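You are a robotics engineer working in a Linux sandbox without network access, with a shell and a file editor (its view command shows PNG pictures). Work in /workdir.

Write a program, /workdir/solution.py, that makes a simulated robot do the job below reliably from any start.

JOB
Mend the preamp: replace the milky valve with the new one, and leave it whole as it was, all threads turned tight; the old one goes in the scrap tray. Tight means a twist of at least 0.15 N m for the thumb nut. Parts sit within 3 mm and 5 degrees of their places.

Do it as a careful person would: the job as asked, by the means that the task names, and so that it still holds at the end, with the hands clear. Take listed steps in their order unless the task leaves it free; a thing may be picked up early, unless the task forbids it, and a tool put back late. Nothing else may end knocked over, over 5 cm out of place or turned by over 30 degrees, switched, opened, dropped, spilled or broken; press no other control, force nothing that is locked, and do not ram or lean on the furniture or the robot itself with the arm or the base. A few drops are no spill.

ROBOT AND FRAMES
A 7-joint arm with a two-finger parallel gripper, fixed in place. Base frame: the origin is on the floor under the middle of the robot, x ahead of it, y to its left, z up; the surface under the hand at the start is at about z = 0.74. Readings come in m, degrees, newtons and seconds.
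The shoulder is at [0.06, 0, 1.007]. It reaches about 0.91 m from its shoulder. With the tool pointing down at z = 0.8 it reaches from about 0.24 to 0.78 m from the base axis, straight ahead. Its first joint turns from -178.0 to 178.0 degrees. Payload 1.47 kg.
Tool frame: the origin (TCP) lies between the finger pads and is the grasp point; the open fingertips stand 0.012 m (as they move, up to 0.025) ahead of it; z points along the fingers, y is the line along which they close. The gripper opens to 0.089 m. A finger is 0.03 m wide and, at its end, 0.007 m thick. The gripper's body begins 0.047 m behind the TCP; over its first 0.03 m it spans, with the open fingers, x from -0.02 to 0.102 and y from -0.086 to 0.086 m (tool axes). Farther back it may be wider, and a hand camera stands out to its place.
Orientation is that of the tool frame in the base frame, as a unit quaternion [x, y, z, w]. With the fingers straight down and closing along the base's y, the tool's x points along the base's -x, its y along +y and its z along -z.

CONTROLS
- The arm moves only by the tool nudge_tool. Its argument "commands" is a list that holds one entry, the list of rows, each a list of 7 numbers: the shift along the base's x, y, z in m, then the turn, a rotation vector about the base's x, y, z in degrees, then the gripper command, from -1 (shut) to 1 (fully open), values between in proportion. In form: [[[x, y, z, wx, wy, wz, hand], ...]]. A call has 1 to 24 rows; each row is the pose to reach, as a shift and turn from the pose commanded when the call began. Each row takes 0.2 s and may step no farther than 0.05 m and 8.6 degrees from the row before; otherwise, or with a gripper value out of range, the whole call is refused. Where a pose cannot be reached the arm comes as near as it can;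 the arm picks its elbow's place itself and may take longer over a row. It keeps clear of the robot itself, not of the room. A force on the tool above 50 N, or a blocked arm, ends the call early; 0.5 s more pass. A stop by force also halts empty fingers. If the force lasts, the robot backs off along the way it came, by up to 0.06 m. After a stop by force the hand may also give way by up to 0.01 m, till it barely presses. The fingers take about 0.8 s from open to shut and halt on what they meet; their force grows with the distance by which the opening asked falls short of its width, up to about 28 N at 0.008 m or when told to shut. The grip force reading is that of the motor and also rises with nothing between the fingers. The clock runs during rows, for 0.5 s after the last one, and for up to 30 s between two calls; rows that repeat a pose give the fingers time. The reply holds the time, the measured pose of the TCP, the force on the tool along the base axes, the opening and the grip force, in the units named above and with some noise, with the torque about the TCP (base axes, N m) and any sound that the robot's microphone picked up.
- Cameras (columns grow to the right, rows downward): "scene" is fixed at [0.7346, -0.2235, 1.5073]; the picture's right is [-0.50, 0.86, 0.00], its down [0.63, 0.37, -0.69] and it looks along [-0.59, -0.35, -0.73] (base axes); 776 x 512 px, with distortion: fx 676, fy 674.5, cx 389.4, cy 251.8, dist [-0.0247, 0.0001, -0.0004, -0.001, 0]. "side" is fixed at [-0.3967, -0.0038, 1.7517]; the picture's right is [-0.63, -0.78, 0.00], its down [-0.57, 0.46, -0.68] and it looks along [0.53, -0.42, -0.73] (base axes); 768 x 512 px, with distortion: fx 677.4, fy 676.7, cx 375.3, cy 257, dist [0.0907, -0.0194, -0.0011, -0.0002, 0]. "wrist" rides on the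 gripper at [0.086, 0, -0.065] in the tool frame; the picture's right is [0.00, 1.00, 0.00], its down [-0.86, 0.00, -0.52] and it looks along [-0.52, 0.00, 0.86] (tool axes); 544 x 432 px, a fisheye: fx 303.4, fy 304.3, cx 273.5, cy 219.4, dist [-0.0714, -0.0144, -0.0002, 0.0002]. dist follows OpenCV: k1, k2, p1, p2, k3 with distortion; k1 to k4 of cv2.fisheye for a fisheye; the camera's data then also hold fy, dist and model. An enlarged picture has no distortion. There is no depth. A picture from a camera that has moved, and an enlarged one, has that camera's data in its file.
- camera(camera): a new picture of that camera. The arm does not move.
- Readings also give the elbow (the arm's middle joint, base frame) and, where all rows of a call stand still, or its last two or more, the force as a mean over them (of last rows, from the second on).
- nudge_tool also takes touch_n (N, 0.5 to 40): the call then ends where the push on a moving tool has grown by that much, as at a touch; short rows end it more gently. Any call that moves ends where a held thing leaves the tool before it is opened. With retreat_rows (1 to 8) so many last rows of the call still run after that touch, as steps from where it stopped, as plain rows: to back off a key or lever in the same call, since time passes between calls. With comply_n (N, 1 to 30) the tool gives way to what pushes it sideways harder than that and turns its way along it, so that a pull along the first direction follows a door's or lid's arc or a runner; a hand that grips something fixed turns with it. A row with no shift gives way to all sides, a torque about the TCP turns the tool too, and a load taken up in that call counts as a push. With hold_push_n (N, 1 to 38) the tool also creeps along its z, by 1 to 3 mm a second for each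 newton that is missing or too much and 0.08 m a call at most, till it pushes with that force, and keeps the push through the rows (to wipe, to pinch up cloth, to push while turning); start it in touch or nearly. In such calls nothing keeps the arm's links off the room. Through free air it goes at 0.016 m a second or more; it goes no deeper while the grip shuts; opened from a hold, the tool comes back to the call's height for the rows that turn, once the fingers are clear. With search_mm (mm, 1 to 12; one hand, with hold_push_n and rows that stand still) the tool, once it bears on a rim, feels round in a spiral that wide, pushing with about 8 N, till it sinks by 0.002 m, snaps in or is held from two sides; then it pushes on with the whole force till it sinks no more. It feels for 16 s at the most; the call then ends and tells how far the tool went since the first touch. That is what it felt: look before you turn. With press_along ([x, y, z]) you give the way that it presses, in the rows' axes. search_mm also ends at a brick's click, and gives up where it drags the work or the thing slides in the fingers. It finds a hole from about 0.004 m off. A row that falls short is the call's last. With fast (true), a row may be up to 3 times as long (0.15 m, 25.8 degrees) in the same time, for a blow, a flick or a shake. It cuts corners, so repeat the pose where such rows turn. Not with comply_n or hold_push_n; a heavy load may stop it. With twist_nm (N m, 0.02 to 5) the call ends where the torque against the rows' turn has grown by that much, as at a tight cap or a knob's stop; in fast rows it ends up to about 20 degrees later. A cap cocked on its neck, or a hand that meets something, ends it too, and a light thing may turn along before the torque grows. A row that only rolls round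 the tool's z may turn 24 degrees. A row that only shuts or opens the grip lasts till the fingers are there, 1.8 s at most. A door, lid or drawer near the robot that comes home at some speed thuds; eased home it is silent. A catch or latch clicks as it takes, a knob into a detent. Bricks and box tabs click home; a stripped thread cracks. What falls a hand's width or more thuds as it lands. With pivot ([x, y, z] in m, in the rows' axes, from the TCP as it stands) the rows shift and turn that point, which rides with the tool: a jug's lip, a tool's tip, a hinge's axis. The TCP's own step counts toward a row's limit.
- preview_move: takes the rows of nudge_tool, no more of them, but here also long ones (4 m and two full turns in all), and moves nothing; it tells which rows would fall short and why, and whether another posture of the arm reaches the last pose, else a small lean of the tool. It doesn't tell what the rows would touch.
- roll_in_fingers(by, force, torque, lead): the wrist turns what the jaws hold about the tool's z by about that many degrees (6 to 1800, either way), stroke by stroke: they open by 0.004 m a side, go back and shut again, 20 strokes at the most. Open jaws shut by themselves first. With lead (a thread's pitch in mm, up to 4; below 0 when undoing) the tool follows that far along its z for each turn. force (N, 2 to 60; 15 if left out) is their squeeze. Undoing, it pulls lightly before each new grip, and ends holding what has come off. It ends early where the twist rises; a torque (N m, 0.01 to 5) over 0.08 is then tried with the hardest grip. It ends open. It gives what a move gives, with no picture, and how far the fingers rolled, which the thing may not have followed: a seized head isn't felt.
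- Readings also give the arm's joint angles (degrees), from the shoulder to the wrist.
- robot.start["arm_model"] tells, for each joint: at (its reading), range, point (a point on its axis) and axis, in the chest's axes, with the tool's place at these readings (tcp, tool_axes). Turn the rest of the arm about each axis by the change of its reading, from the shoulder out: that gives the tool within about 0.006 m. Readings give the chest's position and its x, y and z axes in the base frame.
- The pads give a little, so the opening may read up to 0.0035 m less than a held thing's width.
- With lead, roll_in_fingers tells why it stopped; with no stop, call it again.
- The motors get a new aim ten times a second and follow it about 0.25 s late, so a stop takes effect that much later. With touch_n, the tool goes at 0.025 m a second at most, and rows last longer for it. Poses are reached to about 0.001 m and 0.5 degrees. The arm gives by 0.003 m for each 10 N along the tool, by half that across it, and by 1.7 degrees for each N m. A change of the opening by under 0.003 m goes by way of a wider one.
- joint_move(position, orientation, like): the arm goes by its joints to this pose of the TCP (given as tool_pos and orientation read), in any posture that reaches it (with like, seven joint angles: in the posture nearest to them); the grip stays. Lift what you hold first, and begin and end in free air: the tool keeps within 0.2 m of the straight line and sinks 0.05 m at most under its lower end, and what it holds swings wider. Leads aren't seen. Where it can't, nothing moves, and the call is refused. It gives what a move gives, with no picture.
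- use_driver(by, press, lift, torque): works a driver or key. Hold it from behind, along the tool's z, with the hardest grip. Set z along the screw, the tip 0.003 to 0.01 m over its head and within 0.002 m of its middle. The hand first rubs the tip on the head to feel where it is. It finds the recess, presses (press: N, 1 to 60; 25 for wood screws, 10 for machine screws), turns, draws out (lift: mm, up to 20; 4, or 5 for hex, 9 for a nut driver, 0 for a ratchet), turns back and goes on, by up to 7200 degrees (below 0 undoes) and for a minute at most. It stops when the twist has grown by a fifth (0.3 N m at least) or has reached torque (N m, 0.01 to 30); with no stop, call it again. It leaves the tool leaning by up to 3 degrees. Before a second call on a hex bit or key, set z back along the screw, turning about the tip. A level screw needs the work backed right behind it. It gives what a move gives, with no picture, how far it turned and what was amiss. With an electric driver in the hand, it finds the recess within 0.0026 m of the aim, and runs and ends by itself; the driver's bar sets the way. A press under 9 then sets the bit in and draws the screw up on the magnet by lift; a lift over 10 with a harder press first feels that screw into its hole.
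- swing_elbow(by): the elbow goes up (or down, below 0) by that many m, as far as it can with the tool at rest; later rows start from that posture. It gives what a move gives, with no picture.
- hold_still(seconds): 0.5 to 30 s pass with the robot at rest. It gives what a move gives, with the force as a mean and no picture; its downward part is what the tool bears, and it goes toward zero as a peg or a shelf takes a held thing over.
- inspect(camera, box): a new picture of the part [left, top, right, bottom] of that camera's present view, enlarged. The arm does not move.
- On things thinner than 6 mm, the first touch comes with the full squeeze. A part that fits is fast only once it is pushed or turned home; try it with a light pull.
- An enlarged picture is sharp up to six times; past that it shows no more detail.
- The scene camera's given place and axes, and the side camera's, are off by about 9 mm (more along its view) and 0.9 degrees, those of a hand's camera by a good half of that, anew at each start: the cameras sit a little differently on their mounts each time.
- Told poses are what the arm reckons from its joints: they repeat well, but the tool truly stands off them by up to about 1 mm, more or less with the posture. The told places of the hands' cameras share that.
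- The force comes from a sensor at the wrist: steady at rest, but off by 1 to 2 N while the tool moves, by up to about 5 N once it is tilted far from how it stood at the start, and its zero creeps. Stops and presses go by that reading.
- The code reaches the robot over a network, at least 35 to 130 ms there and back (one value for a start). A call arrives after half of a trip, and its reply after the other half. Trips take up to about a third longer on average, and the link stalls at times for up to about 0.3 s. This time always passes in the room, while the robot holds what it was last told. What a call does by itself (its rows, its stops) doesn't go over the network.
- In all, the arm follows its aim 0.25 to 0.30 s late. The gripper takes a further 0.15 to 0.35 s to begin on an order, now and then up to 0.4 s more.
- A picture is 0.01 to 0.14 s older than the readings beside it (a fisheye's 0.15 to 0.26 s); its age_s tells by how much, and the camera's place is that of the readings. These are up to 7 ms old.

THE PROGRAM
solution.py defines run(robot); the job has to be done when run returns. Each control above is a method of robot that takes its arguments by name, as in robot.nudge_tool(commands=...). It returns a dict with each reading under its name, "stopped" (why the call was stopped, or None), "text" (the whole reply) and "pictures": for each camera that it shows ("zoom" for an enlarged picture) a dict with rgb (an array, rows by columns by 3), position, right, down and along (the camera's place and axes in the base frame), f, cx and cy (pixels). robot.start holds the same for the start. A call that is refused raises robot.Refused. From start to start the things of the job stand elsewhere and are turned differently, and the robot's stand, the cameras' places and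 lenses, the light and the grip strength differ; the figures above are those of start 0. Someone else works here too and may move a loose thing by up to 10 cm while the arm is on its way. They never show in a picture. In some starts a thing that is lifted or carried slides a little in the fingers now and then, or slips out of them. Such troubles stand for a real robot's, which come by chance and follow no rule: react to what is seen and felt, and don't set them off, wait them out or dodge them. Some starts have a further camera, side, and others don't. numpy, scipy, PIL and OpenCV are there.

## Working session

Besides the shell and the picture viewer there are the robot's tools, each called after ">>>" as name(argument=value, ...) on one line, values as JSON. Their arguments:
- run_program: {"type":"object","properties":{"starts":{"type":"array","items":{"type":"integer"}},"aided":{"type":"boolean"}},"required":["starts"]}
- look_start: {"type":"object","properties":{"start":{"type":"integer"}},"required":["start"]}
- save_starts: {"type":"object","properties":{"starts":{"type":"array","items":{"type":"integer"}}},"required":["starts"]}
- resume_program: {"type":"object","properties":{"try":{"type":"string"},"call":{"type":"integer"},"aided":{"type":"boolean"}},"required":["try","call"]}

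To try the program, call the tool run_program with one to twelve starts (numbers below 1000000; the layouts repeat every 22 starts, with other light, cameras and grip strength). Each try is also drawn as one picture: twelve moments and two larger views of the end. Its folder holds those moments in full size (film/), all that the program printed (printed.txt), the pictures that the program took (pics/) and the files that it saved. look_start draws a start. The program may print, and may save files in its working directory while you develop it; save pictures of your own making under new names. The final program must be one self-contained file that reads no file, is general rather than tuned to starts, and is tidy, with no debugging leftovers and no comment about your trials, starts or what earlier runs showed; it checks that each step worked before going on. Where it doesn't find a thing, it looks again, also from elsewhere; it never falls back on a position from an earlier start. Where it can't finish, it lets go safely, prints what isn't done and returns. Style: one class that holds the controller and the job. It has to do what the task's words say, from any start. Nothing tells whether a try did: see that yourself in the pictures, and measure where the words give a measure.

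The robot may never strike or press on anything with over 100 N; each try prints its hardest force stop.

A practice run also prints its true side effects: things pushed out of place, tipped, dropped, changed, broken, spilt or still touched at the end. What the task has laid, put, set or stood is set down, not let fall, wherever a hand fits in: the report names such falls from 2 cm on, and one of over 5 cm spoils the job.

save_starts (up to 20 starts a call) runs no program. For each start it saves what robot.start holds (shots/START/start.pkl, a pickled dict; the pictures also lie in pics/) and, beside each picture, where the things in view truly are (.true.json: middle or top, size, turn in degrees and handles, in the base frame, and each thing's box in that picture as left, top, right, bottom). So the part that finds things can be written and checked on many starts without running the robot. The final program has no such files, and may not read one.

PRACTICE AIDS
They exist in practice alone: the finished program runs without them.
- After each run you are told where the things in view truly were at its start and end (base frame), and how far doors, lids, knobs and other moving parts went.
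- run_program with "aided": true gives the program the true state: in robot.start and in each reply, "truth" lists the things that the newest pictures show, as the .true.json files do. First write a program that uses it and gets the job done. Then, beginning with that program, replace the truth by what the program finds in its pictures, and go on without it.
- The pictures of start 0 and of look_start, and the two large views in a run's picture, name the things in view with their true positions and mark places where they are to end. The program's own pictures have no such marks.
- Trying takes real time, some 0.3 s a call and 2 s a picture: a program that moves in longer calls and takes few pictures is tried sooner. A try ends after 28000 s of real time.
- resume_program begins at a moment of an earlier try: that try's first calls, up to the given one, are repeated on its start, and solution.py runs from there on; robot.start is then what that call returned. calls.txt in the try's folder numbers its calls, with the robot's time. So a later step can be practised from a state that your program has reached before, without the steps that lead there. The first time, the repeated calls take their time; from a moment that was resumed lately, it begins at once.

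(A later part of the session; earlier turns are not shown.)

```bash
cd /workdir && sed -n 1,440p src/b_class.py
```

```text
class Mender:
    """Holds the robot, what is known of the bench, and the steps of the job."""

    def __init__(self, robot):
        self.robot = robot
        self.readings = robot.start
        self.opening = robot.start['opening']
        self.chance = np.random.default_rng(0)
        self.lens = robot.start['pictures']['wrist']
        self.lens_in_tool = compose(invert(self.pose), told_pose(self.lens))
        self.mount = np.zeros(3), np.eye(3)     # the hand camera's true pose in its told one
        self.bench_colour = None
        self.preamp = None
        self.chart = None                       # the map's frame, heights and bare bench
        self.clutter = None                     # the first map's frame and heights
        self.fields = {}
        self.seats = {'guard': (GUARD_TOP * UP, np.eye(3))}
        for side, nut, valve in zip((-1, 1), NUTS, ('good valve', 'old valve')):
            self.seats[nut] = np.array([side * STUD_X, 0, GUARD_TOP + NUT_HEIGHT]), np.eye(3)
            self.seats[valve] = np.array([side * SOCKET_X, 0, CHASSIS_TOP]), turn('z', -90)
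        self.fitted = set(self.seats)
        self.loose = {'tray': None, 'new valve': None}
        self.done = set()                       # the parts that were checked in their last place
        self.mistakes = []                      # places where a part seemed to be but was not
        self.held = None
        self.in_hand = None
        self.sounds = []

    # Moving

    @property
    def pose(self):
        return np.array(self.readings['tool_pos']), Rotation.from_quat(self.readings['orientation']).as_matrix()

    @property
    def roll(self):
        return self.readings['joint angles'][6]

    @property
    def push(self):
        """The upward force on the tool."""
        return self.readings.get('mean force', self.readings['ft_force'])[2]

    def nudge(self, rows, **feel):
        """Runs rows of (shift, turn), notices a part that is lost, and tells whether something stopped them."""
        hand = np.clip(2 * self.opening / FULL_OPENING - 1, -1, 1)
        commands = [[[float(value) for value in (*shift, *spin, hand)] for shift, spin in rows]]
        self.readings = self.robot.nudge_tool(commands=commands, **feel)
        self.sounds += [self.readings['heard']] if 'heard' in self.readings else []
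        if self.held and self.readings['opening'] < width_of(self.held) - 0.008:
            name = self.release()
            raise RuntimeError(f'the {name} slipped out of the fingers')
        return bool(self.readings['stopped'])

    def shift(self, rise, count=1, rest=0, **feel):
        """Goes straight up or down from the pose that was last commanded."""
        rows = [(rise * UP * min(1, step / count), 0 * UP) for step in range(1, count + rest + 1)]
        return self.nudge(rows, **feel)

    def follow(self, poses, **feel):
        poses = poses + poses[-1:]
        for first in range(0, len(poses), 20):
            position, rotation = self.pose
            rows = [(point - position, Rotation.from_matrix(turned @ rotation.T).as_rotvec(degrees=True))
                    for point, turned in poses[first:first + 20]]
            if self.nudge(rows, **feel):
                require(feel, 'the arm met something')
                return True
        require(feel or np.linalg.norm(self.pose[0] - poses[-1][0]) < 0.01, 'the arm fell short')
        return False

    def move(self, goal, pace=0.04, **feel):
        """Goes to a pose in a straight line, so far a row."""
        position, rotation = self.pose
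        shift, spin = goal[0] - position, Rotation.from_matrix(goal[1] @ rotation.T).as_rotvec()
        count = int(max(np.linalg.norm(shift) / pace, np.degrees(np.linalg.norm(spin)) / 7.5)) + 1
        return self.follow([within_reach((position + share * shift, Rotation.from_rotvec(share * spin).as_matrix() @ rotation))
                            for share in np.arange(1, count + 1) / count], **feel)

    def arc_to(self, goal):
        """Poses on the floor along an arc about the shoulder, turning the way that the last joint allows."""
        ends = []
        for (position, rotation), roll in ((self.pose, self.roll), (goal, roll_for(goal))):
            azimuth = bearing(position - SHOULDER)
            local = turn('z', -azimuth) @ rotation @ FINGERS_DOWN
            level = leaning(local, 0)
            heading = 180 - roll + wrap(bearing(level[:, 0]) - 180 + roll)
            tilt = Rotation.from_matrix(local @ level.T).as_rotvec(degrees=True)
            ends.append(np.array([azimuth, np.hypot(*(position - SHOULDER)[:2]), heading, *tilt]))
        change, most = ends[1] - ends[0], np.abs(ends).max(0)
        length = np.hypot(np.radians(change[0]) * most[1], change[1])
        turning = abs(change[0] + change[2]) + np.linalg.norm(change[3:]) + abs(change[0]) * np.linalg.norm(most[3:]) / 57
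        return [(SHOULDER * [1, 1, 0] + radius * turn('z', azimuth)[:, 0],
                 turn('z', azimuth) @ Rotation.from_rotvec(tilt, degrees=True).as_matrix() @ tool_down(heading))
                for azimuth, radius, heading, *tilt in np.linspace(*ends, int(max(length / 0.04, turning / 7.5)) + 2)]

    def travel(self, goal):
        """Goes up as far as the way needs, across, and down to a pose."""
        if abs(self.readings['joint angles'][2]) > 55 and not self.held:
            self.rise()
        way = self.arc_to(goal)
        points = hand_points(max(self.opening, self.readings['opening']))
        if self.held:
            points = np.vstack([points, moved(self.in_hand, part_points(self.held, 0.012))])
        floor = BENCH + (0.02 if np.linalg.norm(way[-1][0] - way[0][0]) < 0.04 else 0.035 if self.held else 0.1)
        lowest = min((points @ rotation.T)[:, 2].min() for _, rotation in way)
        level = max(self.pose[0][2], goal[0][2], floor - lowest)
        while True:
            path = [within_reach(raised(pose, level)) for pose in way]
            if level >= CRUISE or self.room(path, points).min() >= 0.02:
                break
            level += 0.01
        if level > self.pose[0][2] + 0.002:
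            self.move(path[0])
        self.follow(path[1:])
        if np.linalg.norm(self.pose[0] - goal[0]) > 0.002:
            self.move(goal)

    def twist(self, angle, shift=0 * UP, **feel):
        """Rolls the hand about the vertical, with a slight shift on the way."""
        count = int(abs(angle) / 23.5) + 1
        return self.nudge([(share * shift, share * angle * UP) for share in np.arange(1, count + 1) / count], **feel)

    def draw_up(self, steps, limit):
        """Pulls what is gripped up by some steps; where that takes more than a force, goes back and says so."""
        for count, step in enumerate(steps, 1):
            self.shift(step, 2, rest=2)
            if self.push < -limit:
                self.shift(-sum(steps[:count]), 2)
                return False
        return True

    def set_fingers(self, opening):
        self.opening = opening
        self.shift(0)

    def rise(self):
        """Goes up clear of everything and takes the arm's plain posture, elbow up."""
        position, rotation = self.pose
        self.attempt(self.move, (np.array([*position[:2], max(position[2], CRUISE)]), rotation))
        require(self.pose[0][2] > STUD_TOP + 0.06, 'the arm does not get clear of the bench')
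        position, rotation = self.handy(np.array([*self.pose[0][:2], CRUISE]), heading_of(rotation))
        like = [bearing(position - SHOULDER), 0, 0, 100, 0, 90, roll_for((position, rotation))]
        self.readings = self.robot.joint_move(position=position.tolist(), like=[float(angle) for angle in like],
                                              orientation=Rotation.from_matrix(rotation).as_quat().tolist())

    @staticmethod
    def handy(position, heading, pitch=0.0):
        """A pose near the one asked for that the arm reaches with ease."""
        outward = (position - SHOULDER) * [1, 1, 0]
        position = position + unit(outward) * max(0.0, 0.3 - np.linalg.norm(outward))
        roll = np.clip(wrap(180 + bearing(outward) - heading), -150, 150)
        return within_reach((position, tool_down(180 + bearing(outward) - roll, pitch)))

    # Seeing

    def look(self, point=None, size=0.0, at_hand=False):
        """A view from the hand; if asked, enlarged round a point. A held part screens it unless it is looked at."""
        palm = box_points((-0.02, -0.04, -0.048), (0.045, 0.04, -0.046), 0.02)
        screens = [moved(self.pose, box) for box in (palm, *finger_sections(self.readings['opening']))]
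        if self.held and not at_hand:
            screens.append(moved(compose(self.pose, self.in_hand), 1.05 * part_points(self.held, 0.012)))
        if point is None:
            picture = self.robot.camera(camera='wrist')['pictures']['wrist']
        else:
            lens = dict(self.lens)
            lens['position'], lens['axes'] = compose(compose(self.pose, self.lens_in_tool), self.mount)
            half = min(lens['f'] * size / np.linalg.norm(point - lens['position']), 200)
            middle = np.clip(project(lens, point), half, np.array(lens['rgb'].shape[1::-1]) - half)
            box = [int(value) for value in (*(middle - half), *(middle + half))]
            picture = self.robot.inspect(camera='wrist', box=box)['pictures']['zoom']
        return make_view(picture, self.mount, self.bench_colour, screens)

    def face(self, point, heading, height=0.135):
        """Brings the hand camera to look at a point along a heading, from as near as there is room."""
        for lift in np.arange(height, 0.4, 0.02):
            pose = self.handy(point + lift * UP + (0.047 - 0.6 * lift) * turn('z', heading)[:, 0], heading)
            if self.room([pose], hand_points(self.opening))[0] >= 0.02:
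                break
        self.travel(pose)

    def find_preamp(self):
        """Finds the preamp roughly: in the first pictures, or else by looking round."""
        views = [make_view(picture, self.mount, None) for picture in self.robot.start['pictures'].values()]
        score, pose = max((match_preamp([view], self.pose[0], 0.6) for view in views), key=lambda match: match[0])
        here = bearing(self.pose[0] - SHOULDER)
        for azimuth in sorted(range(-160, 161, 40), key=lambda angle: abs(angle - here)):
            if score > 0.13:
                break
            self.travel(self.handy(SHOULDER * [1, 1, 0] + turn('z', azimuth) @ [0.45, 0, CRUISE], azimuth + 30))
            score, pose = match_preamp([self.look()], self.pose[0], 0.6)
        require(score > 0.13, 'the preamp is not in sight')
        self.preamp = pose

    def preamp_outline(self, eye, details):
        """The preamp as it now is, in its own frame."""
        return np.vstack([chassis_outline(eye)] + [
            placed(part_outline(name, eye - self.seats[name][0], details), *self.seats[name])
            for name in ('guard', *NUTS) if name in self.fitted])

    def fit_preamp(self, views, reaches, calibrate=False):
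        """The preamp's pose in some views and the quality of the fit; may correct the camera's mount too."""
        pose = self.preamp
        for details, stage in ((False, reaches[:-3]), (True, reaches[-3:])):
            pose, quality, change = fit_outline(views, lambda eye: self.preamp_outline(eye, details), pose,
                                                (0.01, 0.01, 0, 0, 0, 3), stage, calibrate)
            if calibrate:
                self.mount = compose(self.mount, (change[:3], Rotation.from_rotvec(change[3:]).as_matrix()))
                for view in views:
                    view['position'], view['axes'] = compose(view['told'], self.mount)
        return pose, quality

    def strays(self, pose):
        """How far a pose of the preamp puts its studs from where they are thought to be."""
        studs = [[-STUD_X, 0, 0], [STUD_X, 0, 0]]
        return np.linalg.norm(moved(pose, studs) - moved(self.preamp, studs), axis=1).max()

    def confirm_preamp(self, view):
        pose, quality = max((self.fit_preamp([view], (reach, 0.7 * reach, 0.002, 0.002, 0.0015))
                             for reach in (0.003, 0.006)), key=lambda fit: fit[1])
        require(quality > 0.3 and self.strays(pose) < 0.003, 'the preamp is not where it was')

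    def survey(self):
        """Looks the bench over, finds the preamp and the loose parts, and maps the rest."""
        views, first = [], self.chart is None
        for x, y, heading, pitch in SURVEY:
            heading += bearing(self.preamp[1][:, 0])
            eye = moved(self.preamp, [x, y, 1.1]) + self.chance.uniform(-0.02, 0.02, 3) * [1, 1, 0]
            self.travel(self.handy(eye + 0.086 * turn('z', heading)[:, 0], heading, pitch))
            views.append(self.look())
        self.bench_colour = np.median([view['bench'] for view in views], 0)
        pose, quality = self.fit_preamp(views, (0.004, 0.003, 0.002, 0.0015))
        if first or quality < 0.4 or self.strays(pose) > 0.002:
            self.study_preamp(views, first)
        self.make_chart(views)

    def study_preamp(self, views, calibrate):
        """Finds the preamp's exact pose, and the camera's mount with it, from afar and then from close by."""
        self.preamp = match_preamp(views, self.preamp[0], 0.3)[1]
        self.preamp, quality = self.fit_preamp(views, (0.016, 0.01, 0.006, 0.004, 0.003, 0.002, 0.0015), calibrate)
        require(quality > 0.4, 'the preamp cannot be made out')
        close = []
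        for x, heading in ((STUD_X, 180), (STUD_X, 270), (-STUD_X, 270), (-STUD_X, 0)):
            self.travel(self.handy(moved(self.preamp, [x, 0, STUD_TOP + 0.07]), bearing(self.preamp[1][:, 0]) + heading))
            close.append(self.look())
        self.preamp, quality = self.fit_preamp(views + 2 * close, (0.003, 0.002, 0.0015, 0.001), calibrate)
        require(quality > 0.4, 'the preamp cannot be made out')

    def make_chart(self, views):
        volume = scan(views, self.preamp)
        clutter = np.full(volume['solid'].shape[1:], BENCH)
        if self.clutter:
            grid = plane(self.preamp[0], bearing(self.preamp[1][:, 0]), MAP_LOW, MAP_HIGH, CELL, BENCH)
            clutter = self.clutter[1][cells(self.clutter[0], grid)]
        for name in NUTS:
            if name in self.fitted - self.done and not self.is_seated(name, views):
                self.note_loose(name, self.seat(name))
        for name, last in list(self.loose.items()):
            by_seat = last and name in self.seats and np.linalg.norm((last[0] - self.seat(name)[0])[:2]) < 0.02
            if by_seat and self.is_seated(name, views):
                self.note_fitted(name)
            else:
                self.loose[name] = self.pick_out(volume, name, self.with_parts(self.preamp, clutter, name))
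        known = ndimage.binary_fill_holes(self.with_parts(self.preamp, 0 * clutter) > 0)
        known = ndimage.binary_erosion(ndimage.binary_dilation(known, iterations=6), iterations=3)
        heights = relief(volume, known & (clutter < BENCH + 0.05))
        self.chart = self.preamp, heights, (heights == BENCH) & (volume['wood'][0] > 0.6) & ~known
        self.clutter = self.clutter or self.chart[:2]
        self.fields = {}

    def is_seated(self, name, views):
        """Whether a part shows in its seat."""
        return all(agreed(seen(views, material, moved(self.seat(name), points)[None]), 0.4).mean() > 0.5
                   for material, points in template(name)[0][-2:])

    def surface_at(self, x, y):
        """The height of what a small part would rest on, at a place in the preamp's frame."""
        if 'guard' in self.fitted and abs(x) < GUARD_HALF[0] and abs(y) < GUARD_HALF[1]:
            return GUARD_TOP
        return CHASSIS_TOP if abs(x) < 0.095 and abs(y - 0.024) < 0.06 else BENCH

    def pick_out(self, volume, name, others):
        """The likeliest pose of a loose part in a scan, given the heights of other things; None if there is none."""
        last, found = self.loose[name], []
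        supports = (BENCH, CHASSIS_TOP, GUARD_TOP)[:3 if name in NUTS else 1 + ('valve' in name and last is not None)]
        core = middle_of(name) + 0.5 * (part_points(name, 0.01) - middle_of(name))
        for support in supports:
            for score, local in candidates(volume, name, support, 16):
                if score > 0.25 and self.surface_at(*middle_of(name, local)[:2]) == support:
                    pose = compose(self.preamp, local)
                    points, middle = moved(pose, core), middle_of(name, pose)
                    taken = np.mean(others[cells(self.preamp, points)] > points[:, 2])
                    doubt = sum(other == name and np.linalg.norm(middle - place) < 0.015 for other, place in self.mistakes)
                    away = middle - middle_of(name, last) if last else middle_of(name, local) / 2
                    found.append((score * (1 - taken) ** 2 * 0.6 ** doubt - np.linalg.norm(away[:2]), pose))
        if not found:
            return None
        pose = max(found, key=lambda entry: entry[0])[1]
        if name == 'guard' and last is not None and pose[1][:, 0] @ last[1][:, 0] < 0:
            return turned(pose, 180)
        return pose

    def locate(self, name, views, reach=0.012):
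        """Finds the exact pose of a loose part near where it is thought to rest, though it may rest otherwise."""
        def fit(guess, tumbled=False):
            lying = 10 < lean(guess[1]) < 170
            spread = (0.004, 10, 10, 10) if tumbled else (0.0005, 0, 0, 10 * (lying or name in ('guard', 'tray')))
            return fit_part(views, name, guess, (middle_of(name, guess), np.eye(3)), (reach / 2, reach / 2, *spread),
                            (reach, reach / 2, 0.003, 0.002, 0.0012))

        pose, others = self.loose[name], []
        middle = middle_of(name, pose)
        found, quality = fit(pose)
        if name in NUTS and quality < 0.9:
            under = np.array([*middle[:2], moved(pose, part_points(name, 0.004))[:, 2].min()])
            others = [fit(resting_pose(name, rotation, under)) for rotation in resting_rotations(name, 30)]
        if 'valve' in name and quality < 0.85:
            others = [fit(pose, True)] * (len(views) > 1)
            if abs(lean(pose[1]) - 90) < 10:
                others.append(fit(resting_pose(name, turn('z', 180) @ pose[1], middle - BASE_RADIUS * UP)))
        found, quality = max([(found, quality + 0.1), *others], key=lambda entry: entry[1])
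        if quality < 0.5:
            self.mistakes.append((name, middle))
        require(quality >= 0.5, f'the {name} is not where it was thought to be')
        self.loose[name] = found
        return found

    def check_hand(self):
        """Measures how the held part sits in the fingers; returns the view."""
        name, pose = self.held, compose(self.pose, self.in_hand)
        if name == 'guard':
            view, spread = self.look(at_hand=True), (0.005, 0.0003, 0.003, 0.3, 4, 0.5)
        elif name in NUTS:
            view, spread = self.look(pose[0], 0.025, True), (0.002, 0.0002, 0.0007, 0, 1, 0)
        else:
            view, spread = self.look(moved(pose, 0.025 * UP), 0.04, True), (0.002, 0.001, 0.002, 0.3, 3, 0)
        reaches = (0.012,) * (name == 'guard') + (0.006, 0.003, 0.0015, 0.0008)
        found, quality = fit_part([view], 'held valve' if 'valve' in name else name, pose, self.pose, spread, reaches)
        if quality > 0.35:
            self.in_hand = compose(invert(self.pose), found)
        return view

    # Planning

    def seat(self, name):
        return compose(self.preamp, self.seats[name])

    def parts(self):
        """The poses of all parts that are known and not in the hand."""
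        parts = {'preamp': self.preamp, **{name: self.seat(name) for name in sorted(self.fitted)}, **self.loose}
        return {name: pose for name, pose in parts.items() if pose is not None}

    def with_parts(self, frame, heights, without=None):
        """A map of heights in a frame, with the known parts added to it."""
        heights = heights.copy()
        for name, pose in self.parts().items():
            if name != without:
                points = moved(pose, part_points(name, 0.0025))
                np.maximum.at(heights, cells(frame, points), points[:, 2])
        return heights

    def obstacles(self, without=None):
        """The distances to the nearest thing on the bench, and over the bench to the end of its bare part."""
        frame, heights, bare = self.chart
        key = tuple((name, *np.round(moved(pose, 0.03 * np.eye(3)).ravel() / CELL))
                    for name, pose in self.parts().items() if name != without)
        if key not in self.fields:
            heights = self.with_parts(frame, heights, without)
            free = (BENCH + CELL * np.arange(1, 90))[:, None, None] > heights + CELL / 2
            bare = np.pad(bare & (heights == BENCH), 1)
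            self.fields = {key: (ndimage.distance_transform_edt(free) * CELL,
                                 ndimage.distance_transform_edt(bare)[1:-1, 1:-1] * CELL)}
        return self.fields[key]

    def room(self, poses, points, without=None):
        """For each pose, how far the points that ride with it stay from the things on the bench."""
        if self.chart is None:
            return np.ones(len(poses))
        field = self.obstacles(without)[0]
        cloud = np.array([moved(pose, points) for pose in poses])
        levels = np.clip(np.round((cloud[..., 2] - BENCH) / CELL).astype(int) - 1, 0, len(field) - 1)
        return field[(levels, *cells(self.chart[0], cloud))].min(1)

    def room_for_hand(self, poses, name, without=None):
        """The room round the hand at each pose, with its fingers off a part; -1 where it cannot get down there."""
        points = hand_points(width_of(name) + 0.02)
        positions, rotations = map(np.array, zip(*poses))
        feasible = (reachable(positions, rotations) & reachable(positions + HOVER * UP, rotations)
                    & (positions[:, 2] + (rotations[:, 2] @ points.T).min(1) > BENCH + 0.001))
        return np.where(feasible, self.room(poses, points, without or name), -1)

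    def choose_grasp(self, name, pose, merit=lambda grasp: -tilt_of(grasp) / 60):
        """The grasp with the best merit and room, out of those that have room enough."""
        options = grasps(name, pose)
        room = self.room_for_hand(options, name)
        scores = [merit(grasp) + min(space, 0.025) / 0.025 - abs(roll_for(grasp) - self.roll) / 1500
                  + self.chance.uniform(0, 0.02) if space >= 0.004 else -99 for grasp, space in zip(options, room)]
        require(max(scores) > -99, f'there is no room to grip the {name}')
        return options[int(np.argmax(scores))]

    def free_place(self, rotation):
        """A pose for the held part, in any yaw, on bare bench: near by, but well away from other things."""
        name, frame, spare = self.held, self.chart[0], self.obstacles()[1]
        points = plane(frame[0], bearing(frame[1][:, 0]), (-0.3, -0.3), (0.3, 0.16), 0.02, BENCH).reshape(-1, 3)
        points = points[spare[cells(frame, points)] > 0.025]
        require(len(points), 'there is no bare place on the bench')
        lowest = moved(self.tool_for(resting_pose(name, rotation, 0 * UP)), hand_points(width_of(name) + 0.02))[:, 2].min()
        options = [resting_pose(name, turn('z', yaw) @ rotation, point + max(0, 0.002 - lowest) * UP)
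                   for yaw in range(0, 360, 15) for point in points]
        shape, wanted = part_points(name, 0.02), 0.1 if 'valve' in name else 0.05
        cloud = np.array([moved(pose, shape) for pose in options])
        space, middle = spare[cells(frame, cloud)].min(1), cloud.mean(1)
        tools = [self.tool_for(pose) for pose in options]
        stacked = tuple(map(np.array, zip(*tools)))
        rolls = roll_for(stacked)
        scores = (2 * np.minimum(space, wanted) / wanted - 99 * ((space < 0.012) | ~reachable(*stacked))
                  - np.linalg.norm((middle - self.pose[0])[:, :2], axis=1) + self.chance.uniform(0, 0.03, len(options))
                  - 3 * ramp(np.abs(np.linalg.norm((middle - SHOULDER)[:, :2], axis=1) - 0.46), 0.1, 0.25)
                  - np.abs(rolls - self.roll) / 1000 - ramp(np.abs(rolls), 130, 200))
        if self.loose.get('new valve'):
            scores -= ramp(np.linalg.norm(cloud - self.loose['new valve'][0], axis=2).min(1), 0.16, 0.05)
        best = np.argsort(-scores)[:1200]
        room = self.room_for_hand([tools[index] for index in best], name)
        if name == 'new valve' and lean(rotation) > 45:
            again = [lying_grasp(options[index], 0.052, 0, 50) for index in best]
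            room = np.minimum(room, self.room_for_hand(again, name))
        scores = scores[best] + np.minimum(room, 0.04) / 0.04 - 99 * (room < 0.004)
        require(scores.max() > -50, f'there is no room to put the {name} down')
        return options[best[scores.argmax()]]

    def tool_for(self, pose):
        """The tool pose that puts the held part in a pose."""
        return compose(pose, invert(self.in_hand))

    def swing(self, poses):
        """The tool poses, all turned alike, in which the held valve pivots through some poses over the tray's floor."""
        position, rotation = self.tool_for(poses[0])
        pivot = moved(invert(self.in_hand), PAD * UP)
```

```bash
cd /workdir && sed -n 441,873p src/b_class.py
```

```text
        least = BENCH + TRAY_FLOOR + 0.003 - (hand_points(2 * VALVE_RADIUS) @ rotation[2]).min()
        way = [position + moved(pose, pivot) - moved(poses[0], pivot) for pose in poses]
        return [(np.array([x, y, max(z, least)]), rotation) for x, y, z in way]

    def choose_way_into(self, tray):
        """The poses of the held valve from leaning on the tray's floor to lying along it, with room for the hand."""
        standing = leaning(FINGERS_DOWN @ self.in_hand[1], 0)
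        options = [[on_tray_floor(tray, turn('z', yaw) @ turn('y', side * angle) @ standing)
                    for angle in np.linspace(first, LYING, 12)]
                   for yaw in (90, 270) for side in (-1, 1) for first in (15, 25, 35, 50, LYING)]
        scores = []
        for poses in options:
            tools = self.swing(poses)
            room = self.room_for_hand(tools[::11], self.held, 'tray').min()
            scores.append(min(room, 0.02) / 0.02 - 99 * (room < 0.004) - abs(roll_for(tools[0]) - self.roll) / 1500
                          - max(tilt_of(tools[0]), 30) / 20 + min(lean(poses[0][1]), 35) / 15)
        require(max(scores) > -50, 'there is no room for the hand at the tray')
        return options[int(np.argmax(scores))]

    # Handling

    def grip(self, name, pose):
        """Shuts the fingers on a part that is in a pose."""
        self.set_fingers(0)
        require(abs(self.readings['opening'] - width_of(name)) < 0.005, f'the fingers missed the {name}')
        position, rotation = compose(invert(self.pose), pose)
        self.held, self.in_hand = name, (position * [1, 0, 1], rotation)
        self.fitted.discard(name)
        self.loose.pop(name, None)

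    def release(self):
        """Notes that the held part is loose where it is; returns its name."""
        name, self.held = self.held, None
        self.loose[name] = compose(self.pose, self.in_hand)
        return name

    def let_go(self, gap=0.016):
        """Opens the fingers little by little, so that they flick nothing, and draws them up and away."""
        name = self.release()
        for step in (-0.0037, -0.0002, 0.0038, gap) if 'valve' in name else (0.003, gap):
            if width_of(name) + step > self.opening + 0.003:
                self.set_fingers(width_of(name) + step)
        self.move(raised(self.pose, HOVER), 0.02)

    def reach_down(self, grasp):
        for _ in range(2):
            self.move(grasp, 0.02, touch_n=5)
            if self.pose[0][2] < grasp[0][2] + 0.002:
                return
        raise RuntimeError('the fingers met something on their way down')

    def pick_up(self, name, grasp=None):
        """Takes a loose part, watching it while the hand closes in."""
        require(self.loose[name], f'the {name} was not found')
        in_part = compose(invert(self.loose[name]), grasp or self.choose_grasp(name, self.loose[name]))
        self.opening = width_of(name) + 0.02
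        self.travel(raised(compose(self.loose[name], in_part), HOVER))
        first = self.locate(name, [self.look()])
        self.move(raised(compose(first, in_part), 0.04))
        found = self.locate(name, [self.look()])
        require(np.linalg.norm(found[0] - first[0]) < 0.005, f'the {name} has moved')
        self.reach_down(compose(found, in_part))
        self.grip(name, found)
        self.move(raised(self.pose, 0.02), 0.01)

    def lower(self, target, force):
        """Lowers the held part toward a pose till it bears; returns how far above the pose that is."""
        goal, gaps = self.tool_for(raised(target, -0.006)), [1.0]
        for _ in range(4):
            stopped = self.move(goal, 0.0015, touch_n=force)
            gaps.append(self.gap_to(target))
            if not stopped:
                self.shift(self.pose[0][2] - goal[0][2])
            if not stopped or gaps[-1] < 0.001 or gaps[-1] > gaps[-2] - 0.0005:
                break
        return gaps[-1]

    def gap_to(self, target):
        return compose(self.pose, self.in_hand)[0][2] - target[0][2]

    def bring_down(self, target):
        """Carries the held part to a resting pose and lets it bear there, gently."""
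        self.travel(self.tool_for(raised(target, 0.035)))
        self.check_hand()
        self.move(self.tool_for(raised(target, 0.02)))
        self.move(self.tool_for(raised(target, 0.008)), 0.004, touch_n=3)
        require(self.lower(target, 3) < 0.009, f'the {self.held} met something on its way down')

    def park(self):
        """Sets the held part down on a free place of the bench: upright, if the hand can do that."""
        name = self.held
        angle = LYING if 'valve' in name and not can_stand(self.in_hand) else 0
        target = self.free_place(leaning(FINGERS_DOWN @ self.in_hand[1], angle))
        self.bring_down(target)
        self.let_go()
        height = resting_pose(name, target[1], BENCH * UP)[0][2]
        self.loose[name] = np.array([*self.loose[name][0][:2], height]), target[1]

    def lay_in_tray(self):
        """Rests the held valve aslant on the tray's floor, and lets it swing flat between loosened fingers."""
        name, tray = self.held, self.loose['tray']
        poses = self.choose_way_into(tray)
        self.travel(self.tool_for(raised(poses[0], 0.06)))
        change = compose(self.locate('tray', [self.look()]), invert(tray))
        poses = [compose(change, pose) for pose in poses]
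        self.bring_down(poses[0])
        if lean(poses[0][1]) < 80:
            self.set_fingers(width_of(name) - 0.0037)
            self.follow(self.swing(poses)[1:], touch_n=15)
        self.let_go(0.01)
        self.loose[name] = poses[-1]

    def over_seat(self, name, grasp):
        """Goes down round a fitted part with open fingers, after a look that the preamp has not moved."""
        self.opening = width_of(name) + 0.016
        self.travel(raised(grasp, HOVER))
        self.confirm_preamp(self.look())
        self.move(raised(grasp, 0.04))
        self.reach_down(grasp)

    def nut_grasp(self, name, roll):
        position = self.seat(name)[0] + NUT_GRIP * UP
        return position, tool_down(180 + bearing(position - SHOULDER) - roll)

    def take_out(self, name, grasp, steps, limit):
        """Grips a fitted part and draws it up out of its seat."""
        self.over_seat(name, grasp)
        self.grip(name, self.seat(name))
        if not self.draw_up(steps, limit):
            self.let_go()
            self.note_fitted(name)
            raise RuntimeError(f'the {name} is caught')

    def wind_back(self, name, roll, height):
        """Opens the fingers round a nut, turns the wrist back and grips again; returns the idle twist reading."""
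        self.set_fingers(width_of(name) + 0.01)
        idle = self.readings['moment'][2]
        self.twist(self.roll - roll, np.array([*self.seat(name)[0][:2], height]) - self.pose[0])
        idle = (idle + self.readings['moment'][2]) / 2
        self.set_fingers(0)
        require(abs(self.readings['opening'] - width_of(name)) < 0.004, f'the fingers missed the {name}')
        return idle

    def seat_held(self, target, force, miss):
        """Brings the held part down on its seat; where it stops by more than miss too high, feels for the way in."""
        gap = self.lower(target, force)
        if gap > miss:
            self.nudge([(0 * UP, 0 * UP)] * 2, hold_push_n=force, search_mm=4)
            gap = self.gap_to(target)
        return gap

    # The job

    def take_off_nut(self, name):
        self.over_seat(name, self.nut_grasp(name, 140))
        lead = THREAD_PITCH * STROKE / 360
        for stroke in range(12):
            self.wind_back(name, STROKE / 2, self.seat(name)[0][2] + NUT_GRIP + min(stroke, 6) * lead)
            self.twist(STROKE, lead * UP)
            if stroke >= 4 and self.draw_up((0.003, 0.003, 0.004), 3.5):
                self.grip(name, (self.pose[0] - NUT_GRIP * UP, np.eye(3)))
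                self.park()
                return
        raise RuntimeError(f'the {name} does not come off')

    def take_off_guard(self):
        self.take_out('guard', self.choose_grasp('guard', self.seat('guard')), (0.004, 0.005, 0.006), 7)
        self.move(raised(self.pose, 0.05), 0.015)
        self.park()

    def find_milky_valve(self):
        """Tells the valves apart by their domes, and keeps the milky one's seat for the new one."""
        names, views = ('good valve', 'old valve'), []
        for heading in (50, 130):
            self.face(moved(self.preamp, [0, 0, CHASSIS_TOP + 0.07]), bearing(self.preamp[1][:, 0]) + heading)
            views.append(self.look())
        self.confirm_preamp(views[-1])
        dome = template('old valve')[0][-1][1]
        good, old = (np.nanmean(seen(views, 'light', moved(self.seat(name), dome))) for name in names)
        require(abs(good - old) > 0.5, 'neither valve looks milky')
        if good > old:
            self.seats.update(zip(names, (self.seats['old valve'], self.seats['good valve'])))
        self.seats['new valve'] = self.seats['old valve']

    def pull_valve(self, name, grasp):
        self.take_out(name, grasp, (0.004,) * 4, 16)

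    def in_tray(self):
        """Whether the old valve rests inside the tray's rim."""
        if not (self.loose.get('old valve') and self.loose['tray']):
            return False
        ends = moved(compose(invert(self.loose['tray']), self.loose['old valve']), [0.01 * UP, 0.07 * UP])
        return (np.abs(ends[:, :2]) < TRAY_HALF).all()

    def see_tray(self):
        require(self.loose['tray'], 'the tray was not found')
        self.face(self.loose['tray'][0], heading_of(self.pose[1]), 0.18)
        self.locate('tray', [self.look()])

    def scrap_old_valve(self):
        name = 'old valve'
        if not self.in_tray():
            self.see_tray()
            if name in self.fitted:
                self.pull_valve(name, self.choose_grasp(name, self.seat(name)))
            else:
                self.examine(name)
                self.pick_up(name)
            self.lay_in_tray()
        self.see_tray()
        self.locate(name, [self.look()], 0.02)
        require(self.in_tray(), 'the old valve is not in the tray')
        self.done.add(name)

    def examine(self, name):
        """Goes round a loose valve till its pose is sure; tells whether its stripe was seen."""
        require(self.loose[name], f'the {name} was not found')
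        views, start = [], np.clip(self.roll, -135, 135)
        rolls = sorted((-135, -45, 45, 135), key=lambda roll: abs(roll - start))
        for roll in rolls:
            middle = moved(self.loose[name], 0.04 * UP)
            self.face(middle, 180 + bearing(middle - SHOULDER) - roll)
            views.append(self.look(middle, 0.07))
            if len(views) > 1:
                pose = self.locate(name, views)
                if name == 'old valve' or lean(pose[1]) > 45:
                    return False
                pose = with_stripe(views, pose)
                if pose:
                    self.loose[name] = pose
                    return True
        return False

    def suits_socket(self, grasp, pose):
        """How well a grasp of the new valve clears its neighbours in the socket and shows its stripe, 0 to 1."""
        tool = compose(self.seat('new valve'), compose(invert(pose), grasp))
        heading = wrap(heading_of(tool[1]) - bearing(self.preamp[1][:, 0]))
        return (tilt_of(tool) < 5 and reachable(*tool)) * ramp(abs(abs(heading - 90) - 51), 11, 3)

    def fetch_new_valve(self):
        """Takes the new valve so that it can go straight into its socket, standing it elsewhere first if need be."""
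        name = 'new valve'
        for _ in range(4):
            striped = self.examine(name)
            pose = self.loose[name]
            if lean(pose[1]) > 45:
                grasp = self.choose_grasp(name, pose, lambda grasp: suits_standing(grasp, pose))
            else:
                grasp = self.choose_grasp(name, pose, lambda grasp: (
                    striped * 1.5 * np.sqrt(self.suits_socket(grasp, pose)) - tilt_of(grasp) / 60))
            self.pick_up(name, grasp)
            if striped and self.suits_socket(grasp, pose) > 0:
                view = self.check_hand()
                angle = stripe_angle(view, compose(self.pose, self.in_hand))
                if angle is not None and abs(angle) < 12:
                    self.in_hand = turned(self.in_hand, angle)
                    return
            self.park()
        raise RuntimeError('the new valve cannot be gripped for its socket')

    def insert_new_valve(self):
        name = 'new valve'
        target = self.seat(name)
        self.travel(self.tool_for(raised(target, 0.06)))
        self.confirm_preamp(self.look())
        socket = raised(target, SOCKET_TOP - CHASSIS_TOP)
        found, quality = fit_part([self.look(socket[0], 0.03)], 'socket', socket, socket,
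                                  (0.001, 0.001, 0, 0, 0, 0), (0.003, 0.0015, 0.001, 0.0006))
        if quality > 0.5:
            target = target[0] + found[0] - socket[0], target[1]
        self.check_hand()
        self.move(self.tool_for(raised(target, 0.04)))
        self.move(self.tool_for(raised(target, 0.018)), 0.01, touch_n=5)
        self.sounds = []
        gap = self.seat_held(target, 10, 0.007)
        if gap < 0.009 and 'snap' not in self.sounds:
            gap = self.lower(target, 15)
        require('snap' in self.sounds or gap < 0.003, 'the new valve does not go into its socket')
        self.let_go()
        self.note_fitted(name)

    def note_fitted(self, name):
        del self.loose[name]
        self.fitted.add(name)

    def note_loose(self, name, pose):
        self.fitted.remove(name)
        self.loose[name] = pose

    def fit_new_valve(self):
        """Plugs the new valve in, and again if its stripe, seen from the front, is not over the socket's mark."""
        name = 'new valve'
        if name not in self.fitted:
            self.fetch_new_valve()
            self.insert_new_valve()
        for _ in range(3):
            seat = self.seat(name)
            base = moved(seat, 0.022 * UP)
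            self.face(base, bearing(seat[1][:, 0]) + 180)
            error = stripe_error(self.look(base, 0.035), seat)
            if error is not None and abs(error) < 2.8:
                self.done.add(name)
                return
            self.pull_valve(name, self.choose_grasp(name, seat, lambda grasp: 3 * self.suits_socket(grasp, seat)))
            require(error is not None, 'the stripe of the new valve is not in sight')
            self.in_hand = turned(self.in_hand, error)
            self.insert_new_valve()
        raise RuntimeError('the stripe of the new valve is not over the mark')

    def refit_guard(self):
        name = 'guard'
        target = self.seat(name)
        if name not in self.fitted:
            self.face(moved(self.preamp, CHASSIS_TOP * UP), heading_of(self.pose[1]), 0.2)
            self.confirm_preamp(self.look())
            self.pick_up(name)
            self.travel(self.tool_for(raised(target, 0.08)))
            self.check_hand()
            self.move(self.tool_for(raised(target, 0.07)))
            self.move(self.tool_for(raised(target, 0.014)), 0.01, touch_n=5)
            require(self.seat_held(target, 5, 0.008) < 0.008, 'the guard does not go over the studs')
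            self.let_go()
            self.note_fitted(name)
        else:
            self.travel(raised(self.choose_grasp(name, target), HOVER))
        found, quality = fit_part([self.look()], name, target, target, (0.002, 0.002, 0.004, 2, 2, 1),
                                  (0.006, 0.003, 0.002, 0.001))
        corners = part_points(name, 1.0)
        if quality < 0.4 or np.linalg.norm(moved(found, corners) - moved(target, corners), axis=1).max() > 0.004:
            self.note_loose(name, found)
            raise RuntimeError('the guard is not home')
        self.done.add(name)

    def start_nut(self, name):
        """Takes a nut and puts it on the end of its stud."""
        self.face(self.seat(name)[0], heading_of(self.pose[1]), 0.1)
        self.confirm_preamp(self.look())
        self.pick_up(name)
        position = self.seat(name)[0] + 0.006 * UP
        tool = self.nut_grasp(name, -100)[1]
        self.travel(self.tool_for((position + 0.025 * UP, tool @ self.in_hand[1])))
        self.check_hand()
        target = position, tool @ self.in_hand[1]
        self.move(self.tool_for(raised(target, 0.009)))
        require(self.seat_held(target, 5, 0.003) < 0.003, f'the {name} does not go on its stud')
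        self.note_fitted(self.release())

    def refit_nut(self, name):
        if name in self.fitted:
            self.over_seat(name, raised(self.nut_grasp(name, -140), 0.003))
        else:
            self.start_nut(name)
        height = self.pose[0][2]
        for _ in range(14):
            self.wind_back(name, -STROKE / 2, height)
            stopped = self.twist(-STROKE, -THREAD_PITCH * STROKE / 360 * UP, twist_nm=0.1)
            height = max(min(height, self.pose[0][2]), self.seat(name)[0][2] + NUT_GRIP)
            if stopped and self.tighten(name, height) >= TIGHT + 0.04:
                break
        else:
            raise RuntimeError(f'the {name} does not get tight')
        self.set_fingers(width_of(name) + 0.014)
        self.move(raised(self.pose, HOVER), 0.02)
        self.done.add(name)

    def tighten(self, name, height):
        """Turns a nut on in small steps, with a new grip where the fingers slip; returns the twist that it took."""
        most = 0.0
        for _ in range(3):
            idle, twists = self.wind_back(name, min(self.roll - 7, 80), height), [0.0]
            while len(twists) < 15 and max(twists) - 0.08 < twists[-1] < WELL_TIGHT:
                self.twist(-4)
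                twists.append(self.readings['moment'][2] - idle)
            most = max(most, *twists)
            if not 0.08 < most < WELL_TIGHT:
                break
        return most

    def stand_clear(self):
        """Sets down what is in the hand and goes up out of the way."""
        if self.held:
            if self.draw_up((0.004, 0.005, 0.006), 10):
                self.move(raised(self.pose, HOVER), 0.015)
                self.park()
            else:
                self.let_go()
        if self.opening == 0:
            self.set_fingers(self.readings['opening'] + 0.012)
        self.rise()

    def recover(self):
        """Gets back to an empty hand and a fresh map."""
        self.stand_clear()
        self.set_fingers(FULL_OPENING)
        if not self.chart:
            self.find_preamp()
        self.survey()

    def steps_left(self):
        """What remains of the job, in order: its words, its method and that method's arguments."""
        mended = 'new valve' in self.done
        steps = [(not self.chart, 'find the preamp', self.recover),
                 *[(name in self.fitted and not mended, f'take off the {name}', self.take_off_nut, name) for name in NUTS],
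                 ('guard' in self.fitted and not mended, 'take off the guard', self.take_off_guard),
                 ('new valve' not in self.seats, 'find the milky valve', self.find_milky_valve),
                 ('old valve' not in self.done, 'put the milky valve in the scrap tray', self.scrap_old_valve),
                 (not mended, 'fit the new valve', self.fit_new_valve),
                 ('guard' not in self.done, 'refit the guard', self.refit_guard),
                 *[(name not in self.done, f'refit and tighten the {name}', self.refit_nut, name) for name in NUTS]]
        return [step[1:] for step in steps if step[0]]

    def attempt(self, step, *arguments):
        """Runs a step and tells whether it worked."""
        try:
            step(*arguments)
        except (RuntimeError, self.robot.Refused) as setback:
            print(f'Setback: {setback}.')
            return False
        return True

    def run(self):
        setbacks, worked = 0, True
        while self.steps_left() and setbacks < MOST_SETBACKS:
            worked = self.attempt(*self.steps_left()[0][1:]) if worked else self.attempt(self.recover)
            setbacks += not worked
        if not self.attempt(self.stand_clear):
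            self.attempt(self.stand_clear)
        left = [step[0] for step in self.steps_left()]
        print(f'Not done: {"; ".join(left)}.' if left else 'The preamp is mended.')


def run(robot):
    Mender(robot).run()
```

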